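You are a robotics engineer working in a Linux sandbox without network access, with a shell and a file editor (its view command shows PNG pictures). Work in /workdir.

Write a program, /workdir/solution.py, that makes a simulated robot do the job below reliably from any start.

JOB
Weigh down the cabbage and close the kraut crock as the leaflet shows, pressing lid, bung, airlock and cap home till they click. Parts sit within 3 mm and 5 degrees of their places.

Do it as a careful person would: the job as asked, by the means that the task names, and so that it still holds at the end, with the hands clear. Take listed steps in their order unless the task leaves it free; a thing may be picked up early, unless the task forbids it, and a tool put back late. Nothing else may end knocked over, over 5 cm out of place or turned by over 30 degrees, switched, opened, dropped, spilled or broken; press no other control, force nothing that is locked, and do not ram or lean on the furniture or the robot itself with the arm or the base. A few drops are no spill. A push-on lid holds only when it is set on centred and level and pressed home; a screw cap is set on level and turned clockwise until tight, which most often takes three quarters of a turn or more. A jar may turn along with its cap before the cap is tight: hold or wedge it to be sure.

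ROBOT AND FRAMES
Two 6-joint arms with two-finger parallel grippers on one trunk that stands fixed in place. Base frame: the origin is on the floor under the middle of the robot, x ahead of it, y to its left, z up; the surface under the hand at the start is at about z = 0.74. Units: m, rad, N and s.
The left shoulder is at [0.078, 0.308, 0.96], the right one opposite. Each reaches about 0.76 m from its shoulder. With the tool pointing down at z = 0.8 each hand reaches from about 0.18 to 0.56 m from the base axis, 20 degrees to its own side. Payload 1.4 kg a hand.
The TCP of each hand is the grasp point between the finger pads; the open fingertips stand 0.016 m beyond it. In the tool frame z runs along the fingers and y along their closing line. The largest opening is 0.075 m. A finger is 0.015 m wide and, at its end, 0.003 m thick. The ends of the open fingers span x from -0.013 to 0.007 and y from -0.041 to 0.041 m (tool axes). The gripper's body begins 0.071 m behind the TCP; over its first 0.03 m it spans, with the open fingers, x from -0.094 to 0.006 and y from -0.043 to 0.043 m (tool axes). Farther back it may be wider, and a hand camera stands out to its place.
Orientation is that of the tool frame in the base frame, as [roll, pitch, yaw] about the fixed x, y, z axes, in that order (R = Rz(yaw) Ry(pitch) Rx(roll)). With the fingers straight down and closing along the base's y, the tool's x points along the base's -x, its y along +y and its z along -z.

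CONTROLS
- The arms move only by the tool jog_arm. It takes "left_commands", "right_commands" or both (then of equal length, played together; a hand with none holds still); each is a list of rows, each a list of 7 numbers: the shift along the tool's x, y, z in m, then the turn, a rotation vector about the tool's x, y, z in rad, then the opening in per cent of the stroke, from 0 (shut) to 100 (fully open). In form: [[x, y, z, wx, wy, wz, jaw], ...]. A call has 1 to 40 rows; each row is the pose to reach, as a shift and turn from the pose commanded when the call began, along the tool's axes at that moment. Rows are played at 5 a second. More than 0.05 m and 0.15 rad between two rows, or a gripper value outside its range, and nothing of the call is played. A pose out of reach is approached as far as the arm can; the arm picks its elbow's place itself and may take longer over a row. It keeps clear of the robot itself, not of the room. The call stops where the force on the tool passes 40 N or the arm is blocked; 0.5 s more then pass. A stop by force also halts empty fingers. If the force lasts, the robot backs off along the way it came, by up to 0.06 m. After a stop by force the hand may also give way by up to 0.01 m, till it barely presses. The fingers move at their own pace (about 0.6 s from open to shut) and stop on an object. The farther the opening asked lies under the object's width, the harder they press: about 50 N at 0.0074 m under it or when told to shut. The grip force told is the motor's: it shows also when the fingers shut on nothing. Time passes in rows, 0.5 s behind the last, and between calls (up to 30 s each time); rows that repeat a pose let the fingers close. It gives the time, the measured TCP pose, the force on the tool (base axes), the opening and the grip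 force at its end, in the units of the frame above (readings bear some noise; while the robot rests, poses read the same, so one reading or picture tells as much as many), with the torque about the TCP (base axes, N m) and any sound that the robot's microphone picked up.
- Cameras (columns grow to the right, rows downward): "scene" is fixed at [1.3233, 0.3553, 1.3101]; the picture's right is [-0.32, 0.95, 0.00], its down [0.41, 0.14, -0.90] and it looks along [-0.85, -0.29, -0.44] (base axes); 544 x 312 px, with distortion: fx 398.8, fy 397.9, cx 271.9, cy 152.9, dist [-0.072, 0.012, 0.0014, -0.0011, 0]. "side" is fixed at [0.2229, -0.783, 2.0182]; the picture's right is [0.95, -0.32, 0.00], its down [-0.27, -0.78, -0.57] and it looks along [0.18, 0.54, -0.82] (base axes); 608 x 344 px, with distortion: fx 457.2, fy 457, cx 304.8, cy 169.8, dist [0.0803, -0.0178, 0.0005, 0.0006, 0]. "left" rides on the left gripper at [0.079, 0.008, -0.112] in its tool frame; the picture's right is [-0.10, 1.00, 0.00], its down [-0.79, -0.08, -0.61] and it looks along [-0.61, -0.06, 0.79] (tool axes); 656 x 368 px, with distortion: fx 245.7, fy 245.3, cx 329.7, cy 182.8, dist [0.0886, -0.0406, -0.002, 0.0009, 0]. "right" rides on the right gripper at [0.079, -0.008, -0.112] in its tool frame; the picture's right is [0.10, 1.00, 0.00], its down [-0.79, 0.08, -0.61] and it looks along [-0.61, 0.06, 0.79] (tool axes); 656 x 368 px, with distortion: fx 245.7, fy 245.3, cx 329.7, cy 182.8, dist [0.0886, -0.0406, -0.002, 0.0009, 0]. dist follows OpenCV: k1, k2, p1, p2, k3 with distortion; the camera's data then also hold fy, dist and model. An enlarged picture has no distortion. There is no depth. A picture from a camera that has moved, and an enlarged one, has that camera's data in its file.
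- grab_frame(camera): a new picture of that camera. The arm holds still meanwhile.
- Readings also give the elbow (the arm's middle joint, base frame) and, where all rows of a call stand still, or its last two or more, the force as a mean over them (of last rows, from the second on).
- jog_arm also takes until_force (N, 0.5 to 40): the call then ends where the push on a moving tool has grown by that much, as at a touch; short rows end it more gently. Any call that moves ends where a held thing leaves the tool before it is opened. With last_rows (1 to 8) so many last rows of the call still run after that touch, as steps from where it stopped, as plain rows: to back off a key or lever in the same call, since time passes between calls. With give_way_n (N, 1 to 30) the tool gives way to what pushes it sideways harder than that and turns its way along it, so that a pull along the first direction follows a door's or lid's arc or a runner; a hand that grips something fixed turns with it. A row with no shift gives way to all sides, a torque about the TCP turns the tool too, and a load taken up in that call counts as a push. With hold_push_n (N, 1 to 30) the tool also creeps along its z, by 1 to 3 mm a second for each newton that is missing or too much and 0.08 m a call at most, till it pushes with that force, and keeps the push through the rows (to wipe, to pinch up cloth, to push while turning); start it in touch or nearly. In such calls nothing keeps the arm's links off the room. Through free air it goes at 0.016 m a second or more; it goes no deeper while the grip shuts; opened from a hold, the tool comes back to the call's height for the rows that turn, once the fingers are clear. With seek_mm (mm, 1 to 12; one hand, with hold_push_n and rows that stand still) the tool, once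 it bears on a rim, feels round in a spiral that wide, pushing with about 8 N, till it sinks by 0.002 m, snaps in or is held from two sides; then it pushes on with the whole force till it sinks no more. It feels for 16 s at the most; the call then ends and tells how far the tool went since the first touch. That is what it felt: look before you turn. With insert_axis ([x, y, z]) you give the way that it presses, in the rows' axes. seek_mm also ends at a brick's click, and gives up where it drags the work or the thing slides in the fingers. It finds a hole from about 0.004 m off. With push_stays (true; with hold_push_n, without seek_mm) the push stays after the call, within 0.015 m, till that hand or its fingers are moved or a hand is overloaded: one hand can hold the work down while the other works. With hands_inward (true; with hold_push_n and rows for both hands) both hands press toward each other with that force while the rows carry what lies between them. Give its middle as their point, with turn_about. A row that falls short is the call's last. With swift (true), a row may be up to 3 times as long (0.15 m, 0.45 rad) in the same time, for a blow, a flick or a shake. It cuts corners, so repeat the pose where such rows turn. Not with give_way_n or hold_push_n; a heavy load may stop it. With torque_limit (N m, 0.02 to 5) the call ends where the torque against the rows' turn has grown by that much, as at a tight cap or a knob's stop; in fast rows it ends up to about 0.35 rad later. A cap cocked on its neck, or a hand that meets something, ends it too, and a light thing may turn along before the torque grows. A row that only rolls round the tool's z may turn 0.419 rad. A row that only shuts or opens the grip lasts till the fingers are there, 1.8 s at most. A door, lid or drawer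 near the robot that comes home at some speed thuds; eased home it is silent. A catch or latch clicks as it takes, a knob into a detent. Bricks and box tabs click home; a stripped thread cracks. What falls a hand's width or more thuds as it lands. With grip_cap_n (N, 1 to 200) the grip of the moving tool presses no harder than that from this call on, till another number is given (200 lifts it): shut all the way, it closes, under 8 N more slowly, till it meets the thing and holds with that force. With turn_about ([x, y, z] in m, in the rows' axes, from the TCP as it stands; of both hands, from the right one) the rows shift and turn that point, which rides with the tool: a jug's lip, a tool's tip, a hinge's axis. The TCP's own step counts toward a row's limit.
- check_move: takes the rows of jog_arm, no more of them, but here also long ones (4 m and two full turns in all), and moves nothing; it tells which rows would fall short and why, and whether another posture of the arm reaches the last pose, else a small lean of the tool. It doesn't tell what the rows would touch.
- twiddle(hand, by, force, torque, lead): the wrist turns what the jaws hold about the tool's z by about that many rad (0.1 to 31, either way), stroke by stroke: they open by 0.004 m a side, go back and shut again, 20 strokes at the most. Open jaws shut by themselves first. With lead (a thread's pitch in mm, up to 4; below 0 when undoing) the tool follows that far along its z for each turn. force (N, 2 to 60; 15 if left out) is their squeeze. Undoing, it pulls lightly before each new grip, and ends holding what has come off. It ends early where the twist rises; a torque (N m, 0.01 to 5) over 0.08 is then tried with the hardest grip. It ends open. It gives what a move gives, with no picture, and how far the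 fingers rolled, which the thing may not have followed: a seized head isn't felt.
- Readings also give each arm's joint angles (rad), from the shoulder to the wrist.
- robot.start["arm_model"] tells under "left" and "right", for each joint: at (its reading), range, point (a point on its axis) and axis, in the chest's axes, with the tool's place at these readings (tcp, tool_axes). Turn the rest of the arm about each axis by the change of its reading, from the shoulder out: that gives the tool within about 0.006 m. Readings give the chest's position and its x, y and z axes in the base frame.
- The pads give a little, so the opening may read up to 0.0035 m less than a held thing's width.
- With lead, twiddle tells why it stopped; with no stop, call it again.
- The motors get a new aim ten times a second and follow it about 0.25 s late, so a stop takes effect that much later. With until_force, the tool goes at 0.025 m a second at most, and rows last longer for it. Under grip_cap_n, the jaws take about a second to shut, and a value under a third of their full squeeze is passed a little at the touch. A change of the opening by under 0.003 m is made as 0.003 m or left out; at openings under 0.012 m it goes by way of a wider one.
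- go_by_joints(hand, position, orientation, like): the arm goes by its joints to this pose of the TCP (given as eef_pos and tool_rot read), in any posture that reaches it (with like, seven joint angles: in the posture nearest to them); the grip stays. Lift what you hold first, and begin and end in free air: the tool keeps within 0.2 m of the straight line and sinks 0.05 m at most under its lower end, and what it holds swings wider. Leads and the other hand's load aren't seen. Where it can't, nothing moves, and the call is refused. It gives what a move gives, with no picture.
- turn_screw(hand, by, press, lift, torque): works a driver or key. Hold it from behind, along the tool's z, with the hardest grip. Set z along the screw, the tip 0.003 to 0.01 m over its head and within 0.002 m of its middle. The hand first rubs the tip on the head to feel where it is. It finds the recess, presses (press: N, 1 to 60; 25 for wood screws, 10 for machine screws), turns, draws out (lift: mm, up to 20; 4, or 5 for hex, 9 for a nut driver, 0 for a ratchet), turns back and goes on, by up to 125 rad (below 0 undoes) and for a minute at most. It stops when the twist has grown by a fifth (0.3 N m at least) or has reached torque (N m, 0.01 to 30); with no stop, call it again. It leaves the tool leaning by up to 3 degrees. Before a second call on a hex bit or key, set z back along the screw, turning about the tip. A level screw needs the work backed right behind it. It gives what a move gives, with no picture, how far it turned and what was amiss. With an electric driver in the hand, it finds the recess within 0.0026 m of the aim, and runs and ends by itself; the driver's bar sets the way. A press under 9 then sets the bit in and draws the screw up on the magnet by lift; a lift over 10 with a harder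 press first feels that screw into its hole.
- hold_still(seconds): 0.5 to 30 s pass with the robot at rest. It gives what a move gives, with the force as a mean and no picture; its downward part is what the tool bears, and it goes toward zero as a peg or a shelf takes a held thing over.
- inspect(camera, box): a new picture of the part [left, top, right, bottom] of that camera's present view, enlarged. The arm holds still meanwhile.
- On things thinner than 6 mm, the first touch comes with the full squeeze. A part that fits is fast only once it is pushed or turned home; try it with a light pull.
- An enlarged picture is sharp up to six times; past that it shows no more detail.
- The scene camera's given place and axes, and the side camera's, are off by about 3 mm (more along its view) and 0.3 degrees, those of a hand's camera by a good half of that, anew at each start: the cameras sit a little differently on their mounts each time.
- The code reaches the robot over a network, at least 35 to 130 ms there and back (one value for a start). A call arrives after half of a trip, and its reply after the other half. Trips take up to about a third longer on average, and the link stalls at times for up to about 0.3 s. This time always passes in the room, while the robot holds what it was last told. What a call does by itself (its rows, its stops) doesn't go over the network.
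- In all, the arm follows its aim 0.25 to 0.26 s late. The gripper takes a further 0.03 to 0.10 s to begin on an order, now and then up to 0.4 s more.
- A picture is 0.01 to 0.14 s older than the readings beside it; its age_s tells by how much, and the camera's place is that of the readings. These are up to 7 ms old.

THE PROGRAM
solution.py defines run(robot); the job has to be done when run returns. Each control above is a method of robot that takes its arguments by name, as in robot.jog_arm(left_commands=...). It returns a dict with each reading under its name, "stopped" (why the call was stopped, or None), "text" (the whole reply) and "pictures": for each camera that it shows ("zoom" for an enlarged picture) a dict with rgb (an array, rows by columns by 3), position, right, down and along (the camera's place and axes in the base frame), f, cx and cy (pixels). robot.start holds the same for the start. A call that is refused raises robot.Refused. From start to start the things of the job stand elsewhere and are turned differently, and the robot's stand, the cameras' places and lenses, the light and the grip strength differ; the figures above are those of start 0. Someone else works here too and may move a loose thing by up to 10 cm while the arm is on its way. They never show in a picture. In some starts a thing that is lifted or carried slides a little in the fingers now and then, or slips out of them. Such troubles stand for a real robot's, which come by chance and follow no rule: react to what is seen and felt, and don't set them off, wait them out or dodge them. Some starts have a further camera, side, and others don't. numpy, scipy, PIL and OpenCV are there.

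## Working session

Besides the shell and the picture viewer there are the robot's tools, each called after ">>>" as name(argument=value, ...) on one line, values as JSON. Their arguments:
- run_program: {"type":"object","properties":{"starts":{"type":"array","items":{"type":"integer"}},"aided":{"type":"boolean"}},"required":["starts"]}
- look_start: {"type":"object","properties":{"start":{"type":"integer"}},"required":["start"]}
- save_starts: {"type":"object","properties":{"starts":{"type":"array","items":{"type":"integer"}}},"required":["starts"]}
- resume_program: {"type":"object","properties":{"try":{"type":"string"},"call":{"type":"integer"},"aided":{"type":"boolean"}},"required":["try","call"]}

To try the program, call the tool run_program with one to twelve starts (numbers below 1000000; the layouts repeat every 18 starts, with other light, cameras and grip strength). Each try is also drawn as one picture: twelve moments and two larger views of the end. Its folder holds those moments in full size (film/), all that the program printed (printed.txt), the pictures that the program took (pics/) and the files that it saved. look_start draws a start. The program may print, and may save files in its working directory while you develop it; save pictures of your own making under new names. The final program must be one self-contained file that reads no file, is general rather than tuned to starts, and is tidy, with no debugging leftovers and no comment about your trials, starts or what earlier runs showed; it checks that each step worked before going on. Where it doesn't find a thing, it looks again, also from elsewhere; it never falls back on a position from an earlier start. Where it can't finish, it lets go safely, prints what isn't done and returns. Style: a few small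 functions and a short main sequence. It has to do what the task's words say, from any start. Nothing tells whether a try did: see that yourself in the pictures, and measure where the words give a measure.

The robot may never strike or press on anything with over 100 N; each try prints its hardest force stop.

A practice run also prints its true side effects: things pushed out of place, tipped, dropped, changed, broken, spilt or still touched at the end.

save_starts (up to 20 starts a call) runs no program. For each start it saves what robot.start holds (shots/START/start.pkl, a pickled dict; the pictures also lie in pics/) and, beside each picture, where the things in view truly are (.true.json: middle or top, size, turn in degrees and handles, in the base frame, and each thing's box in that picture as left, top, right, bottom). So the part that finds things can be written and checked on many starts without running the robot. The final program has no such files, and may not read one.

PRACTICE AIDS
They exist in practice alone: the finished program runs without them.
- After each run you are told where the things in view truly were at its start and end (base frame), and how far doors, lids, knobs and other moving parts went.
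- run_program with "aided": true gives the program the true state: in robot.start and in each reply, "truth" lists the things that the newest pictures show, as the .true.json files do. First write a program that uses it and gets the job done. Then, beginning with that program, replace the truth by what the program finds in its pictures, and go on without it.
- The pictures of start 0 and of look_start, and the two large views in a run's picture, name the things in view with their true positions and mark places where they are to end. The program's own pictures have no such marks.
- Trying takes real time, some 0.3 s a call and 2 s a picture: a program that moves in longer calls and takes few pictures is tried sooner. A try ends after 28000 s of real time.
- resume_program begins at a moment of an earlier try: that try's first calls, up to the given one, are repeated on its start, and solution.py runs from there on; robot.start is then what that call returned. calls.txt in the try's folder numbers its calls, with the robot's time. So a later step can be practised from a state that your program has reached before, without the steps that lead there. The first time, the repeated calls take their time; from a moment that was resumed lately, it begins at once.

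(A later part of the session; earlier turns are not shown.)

>>> run_program(starts=[62,63,64,66,67,69,70,71,72,73,74,75])

```text
start 62: the program ran to its end; ended at 609 s after 411 calls; force stops 0; side effects: none; picture: runs/028_start62/film.png
truly, at the start (base frame, m): kraut crock middle [0.532, -0.029, 0.82], turned -108.0 degrees; brine plate middle [0.675, 0.215, 0.762], turned -90.0 degrees; stone weight middle [0.52, 0.301, 0.761], turned 0.0 degrees; stone weight middle [0.52, 0.191, 0.761], turned 0.0 degrees; airlock bell middle [0.539, -0.387, 0.767], turned -90.0 degrees; crock lid middle [0.668, -0.311, 0.762], turned -90.0 degrees; bung middle [0.538, -0.247, 0.758], turned -90.0 degrees; airlock cup middle [0.528, -0.317, 0.783], turned -90.0 degrees; dust cap middle [0.584, -0.442, 0.752], turned -90.0 degrees; crock weights tray middle [0.605, 0.255, 0.747], turned -90.0 degrees
truly, at the end (base frame, m): kraut crock middle [0.532, -0.029, 0.82], turned -108.0 degrees; brine plate middle [0.53, -0.029, 0.863], turned -117.0 degrees; stone weight middle [0.5, -0.018, 0.866], turned 71.0 degrees; stone weight middle [0.559, -0.038, 0.866], turned -107.0 degrees; airlock bell middle [0.532, -0.028, 0.968], turned -49.0 degrees; crock lid middle [0.532, -0.029, 0.909], turned -45.0 degrees; bung middle [0.532, -0.029, 0.927], turned -68.0 degrees; airlock cup middle [0.532, -0.029, 0.958], turned -58.0 degrees; dust cap middle [0.532, -0.029, 0.994], turned -46.0 degrees
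The crock is weighed down and closed.

start 63: the program ran to its end; ended at 667 s after 313 calls; force stops 0; side effects: none; picture: runs/028_start63/film.png
truly, at the start (base frame, m): kraut crock middle [0.537, 0.055, 0.82], turned -137.0 degrees; brine plate middle [0.675, 0.315, 0.762], turned -90.0 degrees; stone weight middle [0.52, 0.401, 0.761], turned 0.0 degrees; stone weight middle [0.52, 0.291, 0.761], turned 0.0 degrees; airlock bell middle [0.538, -0.306, 0.767], turned -89.0 degrees; crock lid middle [0.667, -0.229, 0.762], turned -89.0 degrees; bung middle [0.536, -0.166, 0.758], turned -89.0 degrees; airlock cup middle [0.527, -0.236, 0.783], turned -89.0 degrees; dust cap middle [0.584, -0.36, 0.752], turned -89.0 degrees; crock weights tray middle [0.605, 0.355, 0.747], turned -90.0 degrees
truly, at the end (base frame, m): kraut crock middle [0.537, 0.055, 0.82], turned -137.0 degrees; brine plate middle [0.537, 0.053, 0.863], turned -118.0 degrees; stone weight middle [0.518, 0.078, 0.866], turned 42.0 degrees; stone weight middle [0.339, 0.04, 0.757], turned -119.0 degrees; airlock bell middle [0.538, -0.306, 0.767], turned -89.0 degrees; crock lid middle [0.667, -0.229, 0.762], turned -89.0 degrees; bung middle [0.536, -0.166, 0.758], turned -89.0 degrees; airlock cup middle [0.527, -0.236, 0.783], turned -89.0 degrees; dust cap middle [0.584, -0.36, 0.752], turned -89.0 degrees
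Looking again, as the stone caught on something.
Looking again, as no arm can bring the stone to its place.
Looking again, as no arm can bring the stone to its place.
Looking again, as no arm can bring the stone to its place.
Looking again, as no arm can bring the stone to its place.
Looking again, as the stone is not where it should be.
Looking again, as no arm can bring the stone to its place.
Stopped, as the stone would not go to its place. Not fitted: stone, lid, bung, cup, bell, cap

start 64: the program ran to its end; ended at 575 s after 342 calls; force stops 0; side effects: none; picture: runs/028_start64/film.png
truly, at the start (base frame, m): kraut crock middle [0.531, 0.061, 0.82], turned 57.0 degrees; brine plate middle [0.675, 0.315, 0.762], turned -90.0 degrees; stone weight middle [0.52, 0.401, 0.761], turned 0.0 degrees; stone weight middle [0.52, 0.291, 0.761], turned 0.0 degrees; airlock bell middle [0.547, -0.288, 0.767], turned -162.0 degrees; crock lid middle [0.651, -0.218, 0.762], turned -86.0 degrees; bung middle [0.517, -0.161, 0.758], turned -86.0 degrees; airlock cup middle [0.511, -0.232, 0.783], turned -86.0 degrees; dust cap middle [0.574, -0.353, 0.752], turned -86.0 degrees; crock weights tray middle [0.605, 0.355, 0.747], turned -90.0 degrees
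truly, at the end (base frame, m): kraut crock middle [0.532, 0.061, 0.82], turned 57.0 degrees; brine plate middle [0.531, 0.062, 0.863], turned -119.0 degrees; stone weight middle [0.557, 0.046, 0.866], turned -122.0 degrees; stone weight middle [0.505, 0.078, 0.866], turned 56.0 degrees; airlock bell middle [0.532, 0.061, 0.968], turned -125.0 degrees; crock lid middle [0.532, 0.061, 0.909], turned -77.0 degrees; bung middle [0.532, 0.061, 0.927], turned -67.0 degrees; airlock cup middle [0.532, 0.061, 0.958], turned -62.0 degrees; dust cap middle [0.532, 0.061, 0.994], turned -42.0 degrees
Looking again, as the left arm stopped in row 5 (left hand): the held thing left the tool; the commanded pose is now the measured one.
The crock is weighed down and closed.

start 66: the program ran to its end; ended at 535 s after 335 calls; force stops 0; side effects: none; picture: runs/028_start66/film.png
truly, at the start (base frame, m): kraut crock middle [0.523, -0.034, 0.82], turned -112.0 degrees; brine plate middle [0.675, 0.265, 0.762], turned -90.0 degrees; stone weight middle [0.52, 0.351, 0.761], turned 0.0 degrees; stone weight middle [0.52, 0.241, 0.761], turned 0.0 degrees; airlock bell middle [0.54, -0.35, 0.767], turned -90.0 degrees; crock lid middle [0.67, -0.275, 0.762], turned -90.0 degrees; bung middle [0.54, -0.21, 0.758], turned -90.0 degrees; airlock cup middle [0.53, -0.28, 0.783], turned -90.0 degrees; dust cap middle [0.585, -0.405, 0.752], turned -90.0 degrees; crock weights tray middle [0.605, 0.305, 0.747], turned -90.0 degrees
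truly, at the end (base frame, m): kraut crock middle [0.523, -0.034, 0.82], turned -112.0 degrees; brine plate middle [0.524, -0.034, 0.863], turned -122.0 degrees; stone weight middle [0.551, -0.044, 0.866], turned -111.0 degrees; stone weight middle [0.494, -0.023, 0.866], turned 69.0 degrees; airlock bell middle [0.523, -0.033, 0.968], turned -52.0 degrees; crock lid middle [0.523, -0.034, 0.909], turned -42.0 degrees; bung middle [0.523, -0.034, 0.927], turned -72.0 degrees; airlock cup middle [0.523, -0.034, 0.958], turned -63.0 degrees; dust cap middle [0.523, -0.034, 0.994], turned -49.0 degrees
The crock is weighed down and closed.

start 67: the program ran to its end; ended at 592 s after 372 calls; force stops 0; side effects: none; picture: runs/028_start67/film.png
truly, at the start (base frame, m): kraut crock middle [0.554, 0.035, 0.82], turned -164.0 degrees; brine plate middle [0.675, 0.265, 0.762], turned -90.0 degrees; stone weight middle [0.52, 0.351, 0.761], turned 0.0 degrees; stone weight middle [0.52, 0.241, 0.761], turned 0.0 degrees; airlock bell middle [0.54, -0.35, 0.767], turned -90.0 degrees; crock lid middle [0.668, -0.25, 0.762], turned 104.0 degrees; bung middle [0.54, -0.21, 0.758], turned -90.0 degrees; airlock cup middle [0.53, -0.28, 0.783], turned -90.0 degrees; dust cap middle [0.585, -0.405, 0.752], turned -90.0 degrees; crock weights tray middle [0.605, 0.305, 0.747], turned -90.0 degrees
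truly, at the end (base frame, m): kraut crock middle [0.554, 0.035, 0.82], turned -164.0 degrees; brine plate middle [0.554, 0.035, 0.863], turned -115.0 degrees; stone weight middle [0.545, 0.065, 0.866], turned 16.0 degrees; stone weight middle [0.562, 0.006, 0.866], turned -164.0 degrees; airlock bell middle [0.554, 0.035, 0.968], turned -48.0 degrees; crock lid middle [0.554, 0.035, 0.909], turned 143.0 degrees; bung middle [0.554, 0.035, 0.927], turned -66.0 degrees; airlock cup middle [0.554, 0.035, 0.958], turned -56.0 degrees; dust cap middle [0.554, 0.035, 0.994], turned -44.0 degrees
The crock is weighed down and closed.

start 69: the program ran to its end; ended at 565 s after 366 calls; force stops 0; side effects: none; picture: runs/028_start69/film.png
truly, at the start (base frame, m): kraut crock middle [0.561, 0.084, 0.82], turned 57.0 degrees; brine plate middle [0.675, 0.315, 0.762], turned -90.0 degrees; stone weight middle [0.52, 0.401, 0.761], turned 0.0 degrees; stone weight middle [0.52, 0.291, 0.761], turned 0.0 degrees; airlock bell middle [0.535, -0.324, 0.767], turned -123.0 degrees; crock lid middle [0.67, -0.225, 0.762], turned -90.0 degrees; bung middle [0.54, -0.16, 0.758], turned -90.0 degrees; airlock cup middle [0.53, -0.23, 0.783], turned -90.0 degrees; dust cap middle [0.585, -0.355, 0.752], turned -90.0 degrees; crock weights tray middle [0.605, 0.355, 0.747], turned -90.0 degrees
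truly, at the end (base frame, m): kraut crock middle [0.561, 0.084, 0.82], turned 57.0 degrees; brine plate middle [0.56, 0.085, 0.863], turned -115.0 degrees; stone weight middle [0.585, 0.067, 0.866], turned -124.0 degrees; stone weight middle [0.534, 0.1, 0.866], turned 58.0 degrees; airlock bell middle [0.56, 0.083, 0.968], turned -81.0 degrees; crock lid middle [0.561, 0.084, 0.909], turned -29.0 degrees; bung middle [0.561, 0.084, 0.927], turned -69.0 degrees; airlock cup middle [0.561, 0.084, 0.958], turned -61.0 degrees; dust cap middle [0.561, 0.084, 0.994], turned -17.0 degrees
The crock is weighed down and closed.

start 70: the program ran to its end; ended at 528 s after 357 calls; force stops 0; side effects: none; picture: runs/028_start70/film.png
truly, at the start (base frame, m): kraut crock middle [0.56, 0.047, 0.82], turned -103.0 degrees; brine plate middle [0.675, 0.265, 0.762], turned -90.0 degrees; stone weight middle [0.52, 0.351, 0.761], turned 0.0 degrees; stone weight middle [0.52, 0.241, 0.761], turned 0.0 degrees; airlock bell middle [0.535, -0.34, 0.767], turned -87.0 degrees; crock lid middle [0.662, -0.24, 0.762], turned 103.0 degrees; bung middle [0.529, -0.201, 0.758], turned -87.0 degrees; airlock cup middle [0.522, -0.271, 0.783], turned -87.0 degrees; dust cap middle [0.583, -0.393, 0.752], turned -87.0 degrees; crock weights tray middle [0.605, 0.305, 0.747], turned -90.0 degrees
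truly, at the end (base frame, m): kraut crock middle [0.56, 0.047, 0.82], turned -103.0 degrees; brine plate middle [0.561, 0.046, 0.863], turned -113.0 degrees; stone weight middle [0.59, 0.042, 0.866], turned -101.0 degrees; stone weight middle [0.531, 0.053, 0.866], turned 78.0 degrees; airlock bell middle [0.562, 0.047, 0.968], turned -39.0 degrees; crock lid middle [0.56, 0.047, 0.909], turned 142.0 degrees; bung middle [0.56, 0.047, 0.927], turned -65.0 degrees; airlock cup middle [0.56, 0.047, 0.958], turned -56.0 degrees; dust cap middle [0.561, 0.047, 0.994], turned -45.0 degrees; airlock parts tray middle [0.598, -0.293, 0.751], turned -87.0 degrees
The crock is weighed down and closed.

start 71: the program ran to its end; ended at 635 s after 417 calls; force stops 0; side effects: none; picture: runs/028_start71/film.png
truly, at the start (base frame, m): kraut crock middle [0.554, -0.057, 0.82], turned 103.0 degrees; brine plate middle [0.629, 0.173, 0.762], turned -89.0 degrees; stone weight middle [0.474, 0.257, 0.761], turned 1.0 degrees; stone weight middle [0.475, 0.147, 0.761], turned 1.0 degrees; airlock bell middle [0.536, -0.387, 0.767], turned 144.0 degrees; crock lid middle [0.639, -0.311, 0.762], turned -88.0 degrees; bung middle [0.506, -0.251, 0.758], turned -88.0 degrees; airlock cup middle [0.499, -0.321, 0.783], turned -88.0 degrees; dust cap middle [0.559, -0.444, 0.752], turned -88.0 degrees; crock weights tray middle [0.559, 0.212, 0.747], turned -89.0 degrees
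truly, at the end (base frame, m): kraut crock middle [0.554, -0.057, 0.82], turned 103.0 degrees; brine plate middle [0.552, -0.055, 0.863], turned -113.0 degrees; stone weight middle [0.585, -0.052, 0.866], turned -82.0 degrees; stone weight middle [0.525, -0.061, 0.866], turned 99.0 degrees; airlock bell middle [0.556, -0.057, 0.968], turned 179.0 degrees; crock lid middle [0.554, -0.057, 0.909], turned -41.0 degrees; bung middle [0.554, -0.057, 0.927], turned -69.0 degrees; airlock cup middle [0.554, -0.057, 0.958], turned -60.0 degrees; dust cap middle [0.554, -0.057, 0.994], turned -45.0 degrees
The crock is weighed down and closed.

start 72: the program ran to its end; ended at 514 s after 345 calls; force stops 0; side effects: none; picture: runs/028_start72/film.png
truly, at the start (base frame, m): kraut crock middle [0.554, 0.012, 0.82], turned -135.0 degrees; brine plate middle [0.625, 0.265, 0.762], turned -90.0 degrees; stone weight middle [0.47, 0.351, 0.761], turned 0.0 degrees; stone weight middle [0.47, 0.241, 0.761], turned 0.0 degrees; airlock bell middle [0.491, -0.308, 0.767], turned -176.0 degrees; crock lid middle [0.598, -0.253, 0.762], turned -86.0 degrees; bung middle [0.464, -0.197, 0.758], turned -86.0 degrees; airlock cup middle [0.459, -0.267, 0.783], turned -86.0 degrees; dust cap middle [0.521, -0.388, 0.752], turned -86.0 degrees; airlock parts tray middle [0.535, -0.287, 0.751], turned -86.0 degrees; crock weights tray middle [0.555, 0.305, 0.747], turned -90.0 degrees
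truly, at the end (base frame, m): kraut crock middle [0.554, 0.012, 0.82], turned -135.0 degrees; brine plate middle [0.556, 0.012, 0.863], turned -117.0 degrees; stone weight middle [0.576, -0.008, 0.866], turned -134.0 degrees; stone weight middle [0.532, 0.033, 0.866], turned 46.0 degrees; airlock bell middle [0.556, 0.012, 0.968], turned -142.0 degrees; crock lid middle [0.554, 0.012, 0.909], turned -40.0 degrees; bung middle [0.554, 0.012, 0.927], turned -67.0 degrees; airlock cup middle [0.554, 0.012, 0.958], turned -58.0 degrees; dust cap middle [0.555, 0.012, 0.994], turned -42.0 degrees; airlock parts tray middle [0.535, -0.287, 0.751], turned -86.0 degrees; crock weights tray middle [0.555, 0.305, 0.747], turned -90.0 degrees; folded blue t-shirt middle [0.549, 0.726, 0.789], turned 90.0 degrees; folded blue t-shirt middle [0.533, 0.725, 0.769], turned 91.0 degrees
The crock is weighed down and closed.

start 73: the program ran to its end; ended at 596 s after 390 calls; force stops 0; side effects: none; picture: runs/028_start73/film.png
truly, at the start (base frame, m): kraut crock middle [0.521, -0.032, 0.82], turned -1.0 degrees; brine plate middle [0.632, 0.206, 0.762], turned -88.0 degrees; stone weight middle [0.474, 0.287, 0.761], turned 2.0 degrees; stone weight middle [0.477, 0.177, 0.761], turned 2.0 degrees; airlock bell middle [0.544, -0.333, 0.767], turned -122.0 degrees; crock lid middle [0.67, -0.275, 0.762], turned -90.0 degrees; bung middle [0.54, -0.21, 0.758], turned -90.0 degrees; airlock cup middle [0.53, -0.28, 0.783], turned -90.0 degrees; dust cap middle [0.585, -0.405, 0.752], turned -90.0 degrees; crock weights tray middle [0.56, 0.244, 0.747], turned -88.0 degrees
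truly, at the end (base frame, m): kraut crock middle [0.521, -0.032, 0.82], turned -1.0 degrees; brine plate middle [0.522, -0.032, 0.863], turned -114.0 degrees; stone weight middle [0.521, -0.001, 0.866], turned -1.0 degrees; stone weight middle [0.52, -0.062, 0.866], turned 178.0 degrees; airlock bell middle [0.521, -0.031, 0.968], turned -88.0 degrees; crock lid middle [0.521, -0.032, 0.909], turned -42.0 degrees; bung middle [0.521, -0.032, 0.927], turned -73.0 degrees; airlock cup middle [0.521, -0.032, 0.958], turned -64.0 degrees; dust cap middle [0.521, -0.032, 0.994], turned -49.0 degrees; crock weights tray middle [0.56, 0.244, 0.747], turned -88.0 degrees
The crock is weighed down and closed.

start 74: the program ran to its end; ended at 605 s after 393 calls; force stops 0; side effects: none; picture: runs/028_start74/film.png
truly, at the start (base frame, m): kraut crock middle [0.556, 0.025, 0.82], turned 87.0 degrees; brine plate middle [0.675, 0.315, 0.762], turned -90.0 degrees; stone weight middle [0.52, 0.401, 0.761], turned 0.0 degrees; stone weight middle [0.52, 0.291, 0.761], turned 0.0 degrees; airlock bell middle [0.54, -0.3, 0.767], turned -90.0 degrees; crock lid middle [0.67, -0.225, 0.762], turned -90.0 degrees; bung middle [0.54, -0.16, 0.758], turned -90.0 degrees; airlock cup middle [0.53, -0.23, 0.783], turned -90.0 degrees; dust cap middle [0.585, -0.355, 0.752], turned -90.0 degrees
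truly, at the end (base frame, m): kraut crock middle [0.556, 0.025, 0.82], turned 87.0 degrees; brine plate middle [0.556, 0.025, 0.863], turned -120.0 degrees; stone weight middle [0.585, 0.024, 0.866], turned -91.0 degrees; stone weight middle [0.524, 0.025, 0.866], turned 87.0 degrees; airlock bell middle [0.557, 0.024, 0.968], turned -50.0 degrees; crock lid middle [0.556, 0.025, 0.909], turned -59.0 degrees; bung middle [0.556, 0.025, 0.927], turned -73.0 degrees; airlock cup middle [0.556, 0.024, 0.958], turned -73.0 degrees; dust cap middle [0.556, 0.024, 0.994], turned -49.0 degrees
Looking again, as the lid is not where it should be.
The crock is weighed down and closed.

start 75: the program ran to its end; ended at 708 s after 290 calls; force stops 0; side effects: none; picture: runs/028_start75/film.png
truly, at the start (base frame, m): kraut crock middle [0.54, 0.022, 0.82], turned 37.0 degrees; brine plate middle [0.675, 0.265, 0.762], turned -90.0 degrees; stone weight middle [0.52, 0.351, 0.761], turned 0.0 degrees; stone weight middle [0.52, 0.241, 0.761], turned 0.0 degrees; airlock bell middle [0.54, -0.35, 0.767], turned -90.0 degrees; crock lid middle [0.669, -0.255, 0.762], turned 81.0 degrees; bung middle [0.54, -0.21, 0.758], turned -90.0 degrees; airlock cup middle [0.53, -0.28, 0.783], turned -90.0 degrees; dust cap middle [0.585, -0.405, 0.752], turned -90.0 degrees; crock weights tray middle [0.605, 0.305, 0.747], turned -90.0 degrees
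truly, at the end (base frame, m): kraut crock middle [0.54, 0.022, 0.82], turned 37.0 degrees; brine plate middle [0.54, 0.022, 0.863], turned -117.0 degrees; stone weight middle [0.522, 0.046, 0.866], turned 36.0 degrees; stone weight middle [0.347, 0.021, 0.757], turned -140.0 degrees; airlock bell middle [0.54, -0.35, 0.767], turned -90.0 degrees; crock lid middle [0.669, -0.255, 0.762], turned 81.0 degrees; bung middle [0.54, -0.21, 0.758], turned -90.0 degrees; airlock cup middle [0.53, -0.28, 0.783], turned -90.0 degrees; dust cap middle [0.585, -0.405, 0.752], turned -90.0 degrees; airlock parts tray middle [0.605, -0.305, 0.751], turned -90.0 degrees
Looking again, as the stone caught on something.
Looking again, as no arm can bring the stone to its place.
Looking again, as no arm can bring the stone to its place.
Looking again, as no arm can bring the stone to its place.
Looking again, as no arm can bring the stone to its place.
Looking again, as no arm can bring the stone to its place.
Looking again, as no arm can bring the stone to its place.
Stopped, as the stone would not go to its place. Not fitted: stone, lid, bung, cup, bell, cap
```

```bash
cd /workdir && for s in 63 75; do echo == $s; awk '/fitted plate/{p=1} p' runs/028_start$s/log.txt | cut -c1-170 | head -120; done
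```

```text
== 63
[82] checkpoint fitted plate
[82] plan stone left 35.0 0.012 5.2 [542.2  55.8 849.4]
[84] sight stone [-0.1 -0.1  0.5] [-0.1  0.2  0.2] 0.777 0.134
[86] sight stone [-0.5 -0.9  0.5] [ 0.1  0.3 -0.1] 0.740 0.143
[88]  settle 0 [ 0.1 -0.4  1.2]
[89] grip stone 11.5 [-0.6 -0.   0.7]
[91] sight stone [0.3 0.1 0.1] [0.5 0.4 0.2] 0.708 0.167
[91] checkpoint holding stone
[93]  socket left [-0.6  2.1  1.5] [0.1 0.1 0. ] 0.867
[93]  part [-0.3  0.2 -0.2] [-0.2 -0.1  0.3] 0.690
[93]  miss [-2.2 -2.8 -0.2] [ 0.3 -0.3 -0. ]
[95]  settle 1 [ 0.1  0.2 -0.4]
[96]  socket left [-0.1 -0.4 -0.4] [ 0.1  0.1 -0. ] 0.869
[96]  part [-0.4  0.2 -0. ] [ 0.1 -0.1  0. ] 0.698
[96]  miss [0.6 0.7 0. ] [ 0.  -0.2  0.2]
[97]  lower 30.0 [ 0.7 -0.4  0.8]
[98]  lower 26.0 [-0.1 -0.3  1.6]
[99]  lower 22.0 [0.  0.2 0.8]
[100]  lower 18.0 [-0.9  0.4 -1.3]
[101]  lower 14.0 [ 1.1 -0.8  1.8]
[102]  lower 10.0 [ 0.8 -0.4  1.5]
[103]  lower 6.0 [ 0.7 -1.   0.2]
[104]  lower 2.0 [-0.7  1.1 -0.9]
[105]  socket left [-0.7 -1.   0.4] [ 0.1  0.  -0. ] 0.834
[105]  part [-1.1 -0.6  0.6] [-0.2 -0.1 -0.7] 0.830
[105]  miss [0.2 1.9 1.4] [-0.2 -0.3 -0.6]
[107]  settle 1 [ 0.6 -0.3 -0.3]
[108]  socket left [-0.2 -0.5 -0.1] [ 0.1 -0.   0.1] 0.814
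[108]  part [-0.3  0.2 -0.6] [ 0.1 -0.1  0.1] 0.823
[108]  miss [ 0.7 -0.  -0.8] [-0.1 -0.1  0.2]
[109]  lower 17.2 [-0.7 -0.5 -0.3]
[110]  lower 13.2 [ 1.  -1.   1.3]
[111]  lower 9.2 [-0.2 -0.1 -0.5]
[112]  lower 5.2 [-0.2  0.6  0.3]
[113]  lower 1.2 [-0.3  0.2 -0.2]
[114]  socket left [-0.1  1.  -0.4] [0.1 0.2 0.1] 0.794
[114]  part [-0.9 -0.1  0.5] [-0.2  0.2  0.2] 0.803
[114]  miss [-1.5  1.2  1.9] [-0.1  0.4  0.3]
[118]  settle 3 [ 0.1 -0.7  0.1]
[119]  socket left [-0.4 -1.2  0.3] [0.1 0.2 0. ] 0.796
[119]  part [-0.8 -0.3  0.3] [0.  0.  0.1] 0.799
[119]  miss [-0.2  0.4  0.1] [ 0.1 -0.1  0. ]
[123]  socket left [ 2.6  1.3 -1. ] [-0.2 -0.1  0.1] 0.835
[123]  part [-1.8  0.2 -2. ] [-0.2  0.7 -0.6] 0.872
[123] placed stone [-1.4  1.7  0.1] [ 0.3  0.6 -0.5]
[123] plan stone right 40.0 0.012 5.5 [542.7  57.1 849.7]
[126] sight stone [ 0.  -2.4  0.7] [-0.2 -0.4  0.1] 0.821 0.047
[128] sight stone [-0.8  0.6  0.4] [-0.2  0.1  0.2] 0.736 0.079
[131]  settle 1 [-0.3 -0.3 -0.2]
[132] grip stone 11.5 [-0.3 -0.5 -0.3]
[134] sight stone [ 1.1  0.  -0.4] [ 0.1 -0.4 -0.2] 0.629 0.067
[134] checkpoint holding stone
[136]  socket right [-1.2 -0.1  2.1] [ 0.3 -0.2 -0. ] 0.843
[136]  part [ 1.3  1.7 -0.6] [-0.3  0.2  0.3] 0.664
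[136]  miss [ 0.1 -0.6 -2.2] [0.  1.  0.1]
[137]  lower 27.8 [-0.3 -0.   1.5]
[138]  lower 23.8 [-0.3 -0.2  0.9]
[139]  lower 19.8 [0.9 0.1 0.8]
[140]  lower 15.8 [ 0.4  0.1 -0. ]
[141]  lower 11.8 [-0.5 -0.1 -0.3]
[142]  lower 7.8 [0.2 0.7 1.1]
[143]  lower 3.8 [ 0.7 -0.4  1.7]
[144]  socket right [ 0.7 -0.8 -0.4] [ 0.3 -0.1 -0.1] 0.758
[144]  part [ 0.4  0.2 -0.4] [ 0.4  0.2 -1. ] 0.645
[144]  miss [0.8 0.2 5.5] [ 0.5 -0.4 -1. ]
[146]  settle 1 [ 0.4 -0.1 -0.8]
[147]  socket right [ 0.2 -0.6 -0.4] [ 0.3 -0.1 -0. ] 0.786
[147]  part [-0.9 -0.8  0.6] [-0.4 -0.4  0.6] 0.705
[147]  miss [-0.6  0.5  0.1] [-0.4  0.   0.8]
[148]  lower 18.1 [-0.5 -1.2  0.6]
[149]  lower 14.1 [0.7 0.  0.6]
[150]  lower 10.1 [-0.8  0.1 -1.2]
[151]  lower 6.1 [1.1 0.6 0.2]
[152]  lower 2.1 [-0.2 -0.3  0.1]
[153]  socket right [-0.8  0.7  0.3] [ 0.2 -0.1  0.1] 0.757
[153]  part [-0.8 -0.6  0.1] [0.2 0.2 0.3] 0.809
[153]  miss [-1.3  0.2  2. ] [0.2 0.1 0.4]
[154]  settle 0 [-0.1 -0.1  1.3]
[155]  socket right [-0.4  0.4 -0.1] [ 0.2 -0.1  0. ] 0.773
[155]  part [-0.6 -0.4  0.2] [0.  0.1 0. ] 0.835
[155]  miss [-0.7 -0.4  1.5] [ 0.2 -0.1  0.1]
[156]  settle 0 [-0.2  0.1 -1.1]
[157]  socket right [-0.8  0.9  0.2] [ 0.2 -0.1  0. ] 0.757
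[157]  part [-0.1 -0.1  0.2] [-0.1  0.3  0. ] 0.842
[157]  miss [-0.3 -1.  -1.1] [0.2 0.4 0.1]
[160]  settle 2 [ 0.4 -0.3  0.4]
[161]  socket right [0.2 0.1 0.6] [ 0.3 -0.1  0. ] 0.766
[161]  part [-0.  -0.4 -0.3] [-0.3  0.1  0.2] 0.820
[161]  miss [-0.3 -0.8 -0.5] [-0.2  0.   0.2]
[164]  socket right [ 0.4 -0.7 -1.7] [ 0.2 -0.  -0. ] 0.866
[164]  part [ 1.   0.8 -1.5] [-0.7 -0.2 -0.6] 0.783
[164] placed stone [ 1.  -0.9 -0. ] [-0.6  0.3 -0.5]
[164] checkpoint fitted stone
[164] plan stone left 5.0 0.012 7.2 [313.2  52.8 741.3]
[167] sight stone [ 1.1  0.8 -0.3] [-0.3  0.1  0.4] 0.835 0.076
[169] sight stone [-0.2  0.3  0.6] [-0.3  0.1  0. ] 0.823 0.069
[171]  settle 0 [-0.7  0.  -0.9]
[172] grip stone 11.7 [-0.7  0.3 -0.8]
[174] sight stone [ 0.2 -0.1  0.3] [-0.4  0.1  0. ] 0.816 0.070
[174] checkpoint holding stone
[177]  lower 33.4 [-0.1 -0.1  0.7]
[178]  lower 29.4 [ 0.7 -0.8  0.7]
[179]  lower 25.4 [-0.9 -0.1 -0.3]
[180]  lower 21.4 [-0.3  0.1  0.2]
[181]  lower 17.4 [-0.4 -0.8  0.3]
[182]  lower 13.4 [ 0.3 -0.1  0.3]
[183]  lower 9.4 [-0.7  0.4 -0.7]
[184]  lower 5.4 [ 0.6 -0.  -0.3]
[185]  lower 1.4 [-0.1 -0.3  2.7]
[188] plan stone right 45.0 0.012 4.7 [541.1  56.9 850.3]
[191] sight stone [1.6 4.2 1. ] [0.3 0.2 0.3] 0.708 0.072
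[193] sight stone [-2.   1.   0.5] [0.5 0.1 0.4] 0.654 0.075
[195]  settle 0 [0.  0.3 0.9]
[196] grip stone 11.3 [-0.8  0.1 -0. ]
[198] sight stone [ 0.1  2.4 -0.9] [-0.1 -0.2 -0.6] 0.615 0.109
[198] checkpoint holding stone
[200]  socket right [0.3 0.1 0.9] [ 0.2 -0.2 -0. ] 0.829
[200]  part [-0.1  0.1 -0. ] [ 0.3 -0.2  0.1] 0.701
[200]  miss [ 4.5 -4.8  4.6] [-0.8 -0.2  0.2]
[203]  settle 2 [ 0.3 -0.  -0.8]
== 75
[80] checkpoint fitted plate
[80] plan stone left 45.0 0.012 5.8 [531.7  17.4 849.4]
[82] sight stone [-0.3  0.8  0.6] [0.  0.3 0.3] 0.751 0.086
[84] sight stone [-0.8 -0.4  0.2] [ 0.3  0.2 -0.1] 0.708 0.079
[87]  settle 1 [-0.  -0.8  0. ]
[88] grip stone 11.5 [ 0.5 -0.8  0.3]
[90] sight stone [-0.7 -0.9  0.5] [1.  0.2 0.2] 0.730 0.070
[90] checkpoint holding stone
[92]  socket left [0.  3.8 0.7] [0.1 0.2 0. ] 0.871
[92]  part [ 1.3  0.5 -3.5] [ 0.6 -2.   0.1] 0.685
[92]  miss [-2.5 -4.5 -1.2] [-0.6 -2.  -0.2]
[94]  settle 1 [-1.   0.8 -0.9]
[95]  socket left [-0.7 -0.8 -0.1] [0.1 0.2 0. ] 0.883
[95]  part [ 0.2  0.1 -0.1] [ 0.  -0.2  0.5] 0.656
[95]  miss [ 0.9  1.4 -1. ] [-0.1 -0.3  0.3]
[98]  settle 2 [-0.2  0.  -0.1]
[99]  socket left [0.4 0.3 0.4] [0.1 0.2 0.1] 0.879
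[99]  part [-0.   0.1 -0.2] [0.1 0.  0.1] 0.639
[99]  miss [-0.9  0.  -0.6] [-0.   0.2 -0.1]
[100]  lower 29.4 [-0.7 -0.5  1.4]
[101]  lower 25.4 [ 0.9 -0.2  0.5]
[102]  lower 21.4 [ 0.2  0.1 -2.3]
[103]  lower 17.4 [-0.5  0.3 -0.5]
[104]  lower 13.4 [ 0.  -0.   0.8]
[105]  lower 9.4 [0.1 1.2 0. ]
[106]  lower 5.4 [ 0.5 -0.9  1.7]
[107]  lower 1.4 [ 0.2 -0.7  1.6]
[108]  socket left [-1.2 -1.5 -0.6] [0.1 0.2 0.1] 0.852
[108]  part [-0.9 -0.7  0.8] [-0.4 -0.4 -0.7] 0.812
[108]  miss [ 0.4 -0.2  4.4] [-0.4  0.1 -0.7]
[109]  settle 0 [ 0.4 -0.4 -0.3]
[110]  socket left [-0.3 -0.5  0.1] [0.1 0.3 0. ] 0.847
[110]  part [0.  0.  0.3] [-0.1 -0.  -0. ] 0.836
[110]  miss [ 0.5 -0.5  0. ] [-0.3  0.1 -0.2]
[111]  lower 18.0 [-0.3 -0.1 -0.8]
[112]  lower 14.0 [1.1 0.5 0.1]
[113]  lower 10.0 [-1.1 -0.  -1.2]
[114]  lower 6.0 [0.5 0.1 2.2]
[115]  lower 2.0 [0.2 0.1 2.1]
[116]  socket left [ 0.8  1.4 -0.2] [ 0.1  0.4 -0.1] 0.842
[116]  part [-0.6  0.1  0.4] [0.6 0.2 0.3] 0.882
[116]  miss [-1.6  0.9  4.6] [ 0.6 -0.2  0.1]
[117]  settle 0 [-0.3  0.5 -0.7]
[118]  socket left [0.3 0.7 0.1] [0.1 0.3 0. ] 0.844
[118]  part [0. 0. 0.] [-0. -0.  0.] 0.000
[118]  miss [-0.4  0.3 -0.9] [ 0.1 -0.2  0. ]
[122]  socket left [ 2.  -1.2 -0.4] [-0.2 -0.  -0. ] 0.853
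[122]  part [-0.6 -1.1 -1.7] [-0.3  0.5 -0.3] 0.854
[122] placed stone [-1.6 -0.3 -0.6] [ 0.1  0.6 -0.3]
[122] checkpoint fitted stone
[122] plan stone left 5.0 0.012 7.1 [311.6  37.9 740.5]
[124] sight stone [-0.  -0.7  0. ] [-0.3  0.1  0.1] 0.820 0.067
[126] sight stone [-0.7  0.6  0.1] [-0.3  0.1  0. ] 0.800 0.059
[129]  settle 1 [ 0.1 -0.4  0.9]
[130] grip stone 11.7 [ 0.  -0.2 -1.6]
[132] sight stone [-0.1 -0.7  0.5] [-0.5  0.  -0.1] 0.820 0.059
[132] checkpoint holding stone
[135]  lower 34.9 [ 0.8  0.7 -1.2]
[136]  lower 30.9 [0.2 0.6 0. ]
[137]  lower 26.9 [ 0.4 -1.1  0.6]
[138]  lower 22.9 [ 0.4 -0.2  0.3]
[139]  lower 18.9 [ 0.  -0.  -0.4]
[140]  lower 14.9 [-0.3 -0.   0.2]
[141]  lower 10.9 [-0.1 -0.   1.4]
[142]  lower 6.9 [-0.5  0.3  4.3]
[143]  lower 2.9 [-0.3  0.7  7.4]
[146] plan stone right 40.0 0.012 4.4 [533.   19.6 849.5]
[149] sight stone [ 2.9  2.6 -5.5] [0.1 0.6 0.4] 0.715 0.062
[151] sight stone [ 0.4  0.  -0.2] [ 0.1  0.5 -0. ] 0.716 0.084
[154]  settle 1 [0.5 0.6 0.3]
[155] grip stone 11.5 [ 0.2  0.2 -0.1]
[157] sight stone [ 0.3  0.6 -0.1] [-0.1  0.2  0.2] 0.628 0.093
[157] checkpoint holding stone
[159]  socket right [-1.8 -0.1  0.6] [ 0.2 -0.2 -0. ] 0.811
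[159]  part [ 0.3 -0.4  0.7] [ 0.3 -0.1 -0.6] 0.641
[159]  miss [ 0.8 -0.2  5. ] [-0.6 -0.2 -0.5]
[160]  settle 0 [-0.2 -0.2 -1.3]
[161]  socket right [ 0.1 -0.2  0.5] [ 0.2 -0.3  0. ] 0.810
[161]  part [-0.1 -0.5 -0.4] [-0.5 -0.2  0.1] 0.642
[161]  miss [ 0.5 -0.1 -2.1] [ 0.2 -0.1 -0.1]
[162]  lower 27.9 [0.4 1.1 2.8]
[163]  lower 23.9 [-0.5  0.9  1. ]
[164]  lower 19.9 [-0.7 -0.6 -2. ]
[165]  lower 15.9 [0.5 1.  1.1]
[166]  lower 11.9 [ 0.1 -0.2  1.2]
[167]  lower 7.9 [ 0.1 -0.9  1.1]
[168]  lower 3.9 [0.6 0.6 0.9]
[169]  socket right [ 0.5 -0.9 -0.8] [ 0.2 -0.2 -0.1] 0.774
[169]  part [-0.7 -0.6  0.1] [0.5 0.4 0.6] 0.761
[169]  miss [-0.1 -1.1  5.6] [-0.5  0.   0.9]
[172]  settle 2 [ 0.6  0.6 -0.9]
[173]  socket right [-0.5  1.3  0.8] [ 0.2 -0.3  0. ] 0.785
[173]  part [ 0.2 -0.4 -0.1] [-0.2 -0.2  0. ] 0.817
[173]  miss [-0.6  1.5 -1.7] [ 0.1  0.1 -0.1]
[175]  settle 1 [-0.9 -0.3 -0.8]
[176]  socket right [ 0.3 -0.4  0.2] [ 0.3 -0.3 -0. ] 0.777
[176]  part [ 0.5 -0.2 -0.3] [ 0. -0. -0.] 0.815
[176]  miss [ 0.5 -0.1 -1.5] [ 0.3  0.1 -0.3]
[177]  lower 16.5 [0.2 1.3 3.7]
[178]  lower 12.5 [0.3 1.2 4. ]
[179]  lower 8.5 [2.  3.3 5.9]
[179] TROUBLE the stone caught on something
[179] checkpoint recovering
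[183]  lower 30.7 [ 0.6 -1.1 -0.8]
[184]  lower 26.7 [-0.   0.4  0.5]
[185]  lower 22.7 [ 0.3 -0.  -0.5]
[186]  lower 18.7 [-0.5 -0.1 -0.2]
[187]  lower 14.7 [-0.3 -0.1 -0.2]
[188]  lower 10.7 [0.3 0.8 0.3]
[189]  lower 6.7 [ 0.5 -0.3  0.2]
[190]  lower 2.7 [2.3 2.5 3.3]
[197] spot [532.   17.7 739.8] 0.736 0.863 0.143
[198] crock shift [ 0.4 -1.5 -1.9]
[206] survey [745.3  99.  746.6] [ 657.4 -259.3  743.9] [ 526.9 -216.6  745.2] [ 519.8 -285.9  743.8] [ 528.6 -356.   745. ] [ 572.8 -410.8  745. ]
[206] TROUBLE no arm can bring the stone to its place
[206] checkpoint recovering
[213] spot [532.3  17.8 740.1] 0.735 0.861 0.142
[214] crock shift [ 0.7 -1.4 -1.9]
[222] survey [747.8  97.5 746.6] [ 657.7 -259.5  743.7] [ 527.8 -216.2  744.1] [ 520.  -284.8  744.1] [ 528.3 -355.6  745. ] [ 572.6 -410.4  744.9]
[222] TROUBLE no arm can bring the stone to its place
```

```bash
cd /workdir && awk '/^\[200\]/{p=1} p' runs/028_start63/log.txt | cut -c1-170 | head -70; ls runs/028_start75 | tr '\n' ' ' | cut -c1-2500; cat tmp/mont.py
```

```text
[200]  socket right [0.3 0.1 0.9] [ 0.2 -0.2 -0. ] 0.829
[200]  part [-0.1  0.1 -0. ] [ 0.3 -0.2  0.1] 0.701
[200]  miss [ 4.5 -4.8  4.6] [-0.8 -0.2  0.2]
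[203]  settle 2 [ 0.3 -0.  -0.8]
[204]  socket right [ 1.  -1.6 -0.3] [ 0.2 -0.3  0. ] 0.807
[204]  part [ 0.1 -0.2 -0.5] [-0.2 -0.1  0. ] 0.716
[204]  miss [-0.4 -1.4 -1. ] [ 0.3 -0.1  0.1]
[205]  lower 29.0 [-0.1  0.  -0.4]
[206]  lower 25.0 [ 0.2 -1.2 -0.9]
[207]  lower 21.0 [1.3 0.5 1.9]
[208]  lower 17.0 [1.1 0.2 2.7]
[209]  lower 13.0 [0.9 0.1 2.6]
[210]  lower 9.0 [0.6 0.2 2.3]
[211]  lower 5.0 [1.2 0.4 3.4]
[211] TROUBLE the stone caught on something
[211] checkpoint recovering
[215]  lower 29.7 [ 0.5 -0.7 -0.7]
[216]  lower 25.7 [-0.3  0.5  0.2]
[217]  lower 21.7 [-0.8 -0.5 -0. ]
[218]  lower 17.7 [0.4 0.7 0.8]
[219]  lower 13.7 [-0.6  0.4 -0.5]
[220]  lower 9.7 [-0.3  0.5  0.6]
[221]  lower 5.7 [0.8 1.  0.4]
[222]  lower 1.7 [2.6 3.5 3.5]
[229] spot [543.   57.  739.3] 0.746 0.835 0.134
[230] crock shift [ 0.6  1.5 -1.9]
[234] survey [676.1 133.8 745.5] [ 663.1 -231.1  745.6] [ 535.5 -168.2  744.7] [ 530.2 -237.1  743.2] [ 540.2 -307.   744.7] [ 585.7 -360.8  744.8]
[234] TROUBLE no arm can bring the stone to its place
[234] checkpoint recovering
[241] spot [543.   57.2 739.5] 0.745 0.838 0.126
[242] crock shift [ 0.6  1.7 -1.9]
[246] survey [676.2 133.4 745.6] [ 663.5 -231.6  745.3] [ 535.6 -168.9  744.6] [ 530.1 -237.9  743.1] [ 540.  -307.7  744.6] [ 585.4 -361.4  744.8]
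[246] TROUBLE no arm can bring the stone to its place
[246] checkpoint recovering
[253] spot [542.9  56.8 739.7] 0.733 0.845 0.118
[254] crock shift [ 0.4  1.3 -1.9]
[258] survey [676.1 133.1 745.6] [ 661.9 -231.4  746.1] [ 535.6 -168.4  744.6] [ 529.8 -237.3  743.2] [ 540.  -307.2  744.7] [ 585.5 -361.   744.9]
[258] TROUBLE no arm can bring the stone to its place
[258] checkpoint recovering
[265] spot [542.9  57.  739.7] 0.730 0.836 0.124
[266] crock shift [ 0.5  1.4 -1.9]
[274] survey [757.8 150.  746.4] [ 668.2 -227.9  742.7] [ 535.  -167.9  744.9] [ 530.  -236.6  743.1] [ 540.1 -306.5  744.8] [ 585.7 -360.2  744.8]
[274] TROUBLE no arm can bring the stone to its place
[274] checkpoint recovering
[281] spot [542.8  56.3 739.7] 0.738 0.836 0.130
[282] crock shift [ 0.3  0.8 -1.9]
[290] survey [758.2 150.2 746.5] [ 668.6 -228.3  743. ] [ 535.2 -165.6  745.1] [ 529.8 -236.6  743.3] [ 542.2 -307.6  743.3] [ 585.5 -360.2  744.9]
[290] plan stone left 50.0 0.040 15.5 [321.9   9.5 741.9]
[293] sight stone [0.6 0.4 0.5] [ 0.1 -0.  -1.8] 0.238 0.166
[293] TROUBLE the stone is not where it should be
[293] checkpoint recovering
[300] spot [542.6  56.4 739.6] 0.741 0.829 0.127
[301] crock shift [ 0.1  0.9 -1.9]
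[309] survey [759.3 150.5 746.4] [ 668.5 -227.7  742.7] [ 535.4 -168.   744.8] [ 530.1 -236.9  743.1] [ 540.3 -306.7  744.7] [ 585.8 -360.5  744.8]
[309] TROUBLE no arm can bring the stone to its place
calls.txt cp_122.pkl cp_132.pkl cp_157.pkl cp_179.pkl cp_206.pkl cp_222.pkl cp_238.pkl cp_254.pkl cp_270.pkl cp_39.pkl cp_50.pkl cp_80.pkl cp_90.pkl film film.png label.pkl log.txt moves.pkl pics printed.txt replies.txt solution.py v007_001.jpg v009_002.jpg v011_003.jpg v013_004.jpg v015_005.jpg v017_006.jpg v019_007.jpg v022_008.jpg v024_009.jpg v026_010.jpg v028_011.jpg v030_012.jpg v032_013.jpg v034_014.jpg v039_015.jpg v042_016.jpg v044_017.jpg v050_018.jpg v052_019.jpg v052_020.jpg v055_021.jpg v055_022.jpg v063_023.jpg v063_024.jpg v066_025.jpg v066_026.jpg v068_027.jpg v068_028.jpg v074_029.jpg v074_030.jpg v076_031.jpg v076_032.jpg v080_033.jpg v080_034.jpg v082_035.jpg v084_036.jpg v090_037.jpg v092_038.jpg v092_039.jpg v095_040.jpg v095_041.jpg v099_042.jpg v099_043.jpg v108_044.jpg v108_045.jpg v110_046.jpg v110_047.jpg v116_048.jpg v116_049.jpg v118_050.jpg v118_051.jpg v122_052.jpg v122_053.jpg v124_054.jpg v126_055.jpg v132_056.jpg v149_057.jpg v151_058.jpg v157_059.jpg v159_060.jpg v159_061.jpg v161_062.jpg v161_063.jpg v169_064.jpg v169_065.jpg v173_066.jpg v173_067.jpg v176_068.jpg v176_069.jpg v202_070.jpg v206_071.jpg v218_072.jpg v222_073.jpg v234_074.jpg v238_075.jpg v250_076.jpg v254_077.jpg v266_078.jpg v270_079.jpg v282_080.jpg v286_081.jpg views.pkl 
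import sys,cv2,numpy as np
def mont(out,files,cols,scale=1.0):
    ims=[cv2.imread(f) for f in files]
    h=max(i.shape[0] for i in ims); w=max(i.shape[1] for i in ims)
    L=[]
    for f,i in zip(files,ims):
        c=np.zeros((h,w,3),np.uint8); c[:i.shape[0],:i.shape[1]]=i
        c=cv2.resize(c,None,fx=scale,fy=scale,interpolation=cv2.INTER_CUBIC if scale>1 else cv2.INTER_AREA)
        cv2.putText(c,f.split('/')[-1][:-4],(3,14),0,0.5,(0,0,255),1); L.append(c)
    while len(L)%cols: L.append(L[0]*0)
    cv2.imwrite(out,np.vstack([np.hstack(L[i:i+cols]) for i in range(0,len(L),cols)]))
if __name__=='__main__':
    mont(sys.argv[1],sys.argv[4:],int(sys.argv[2]),float(sys.argv[3]))
```

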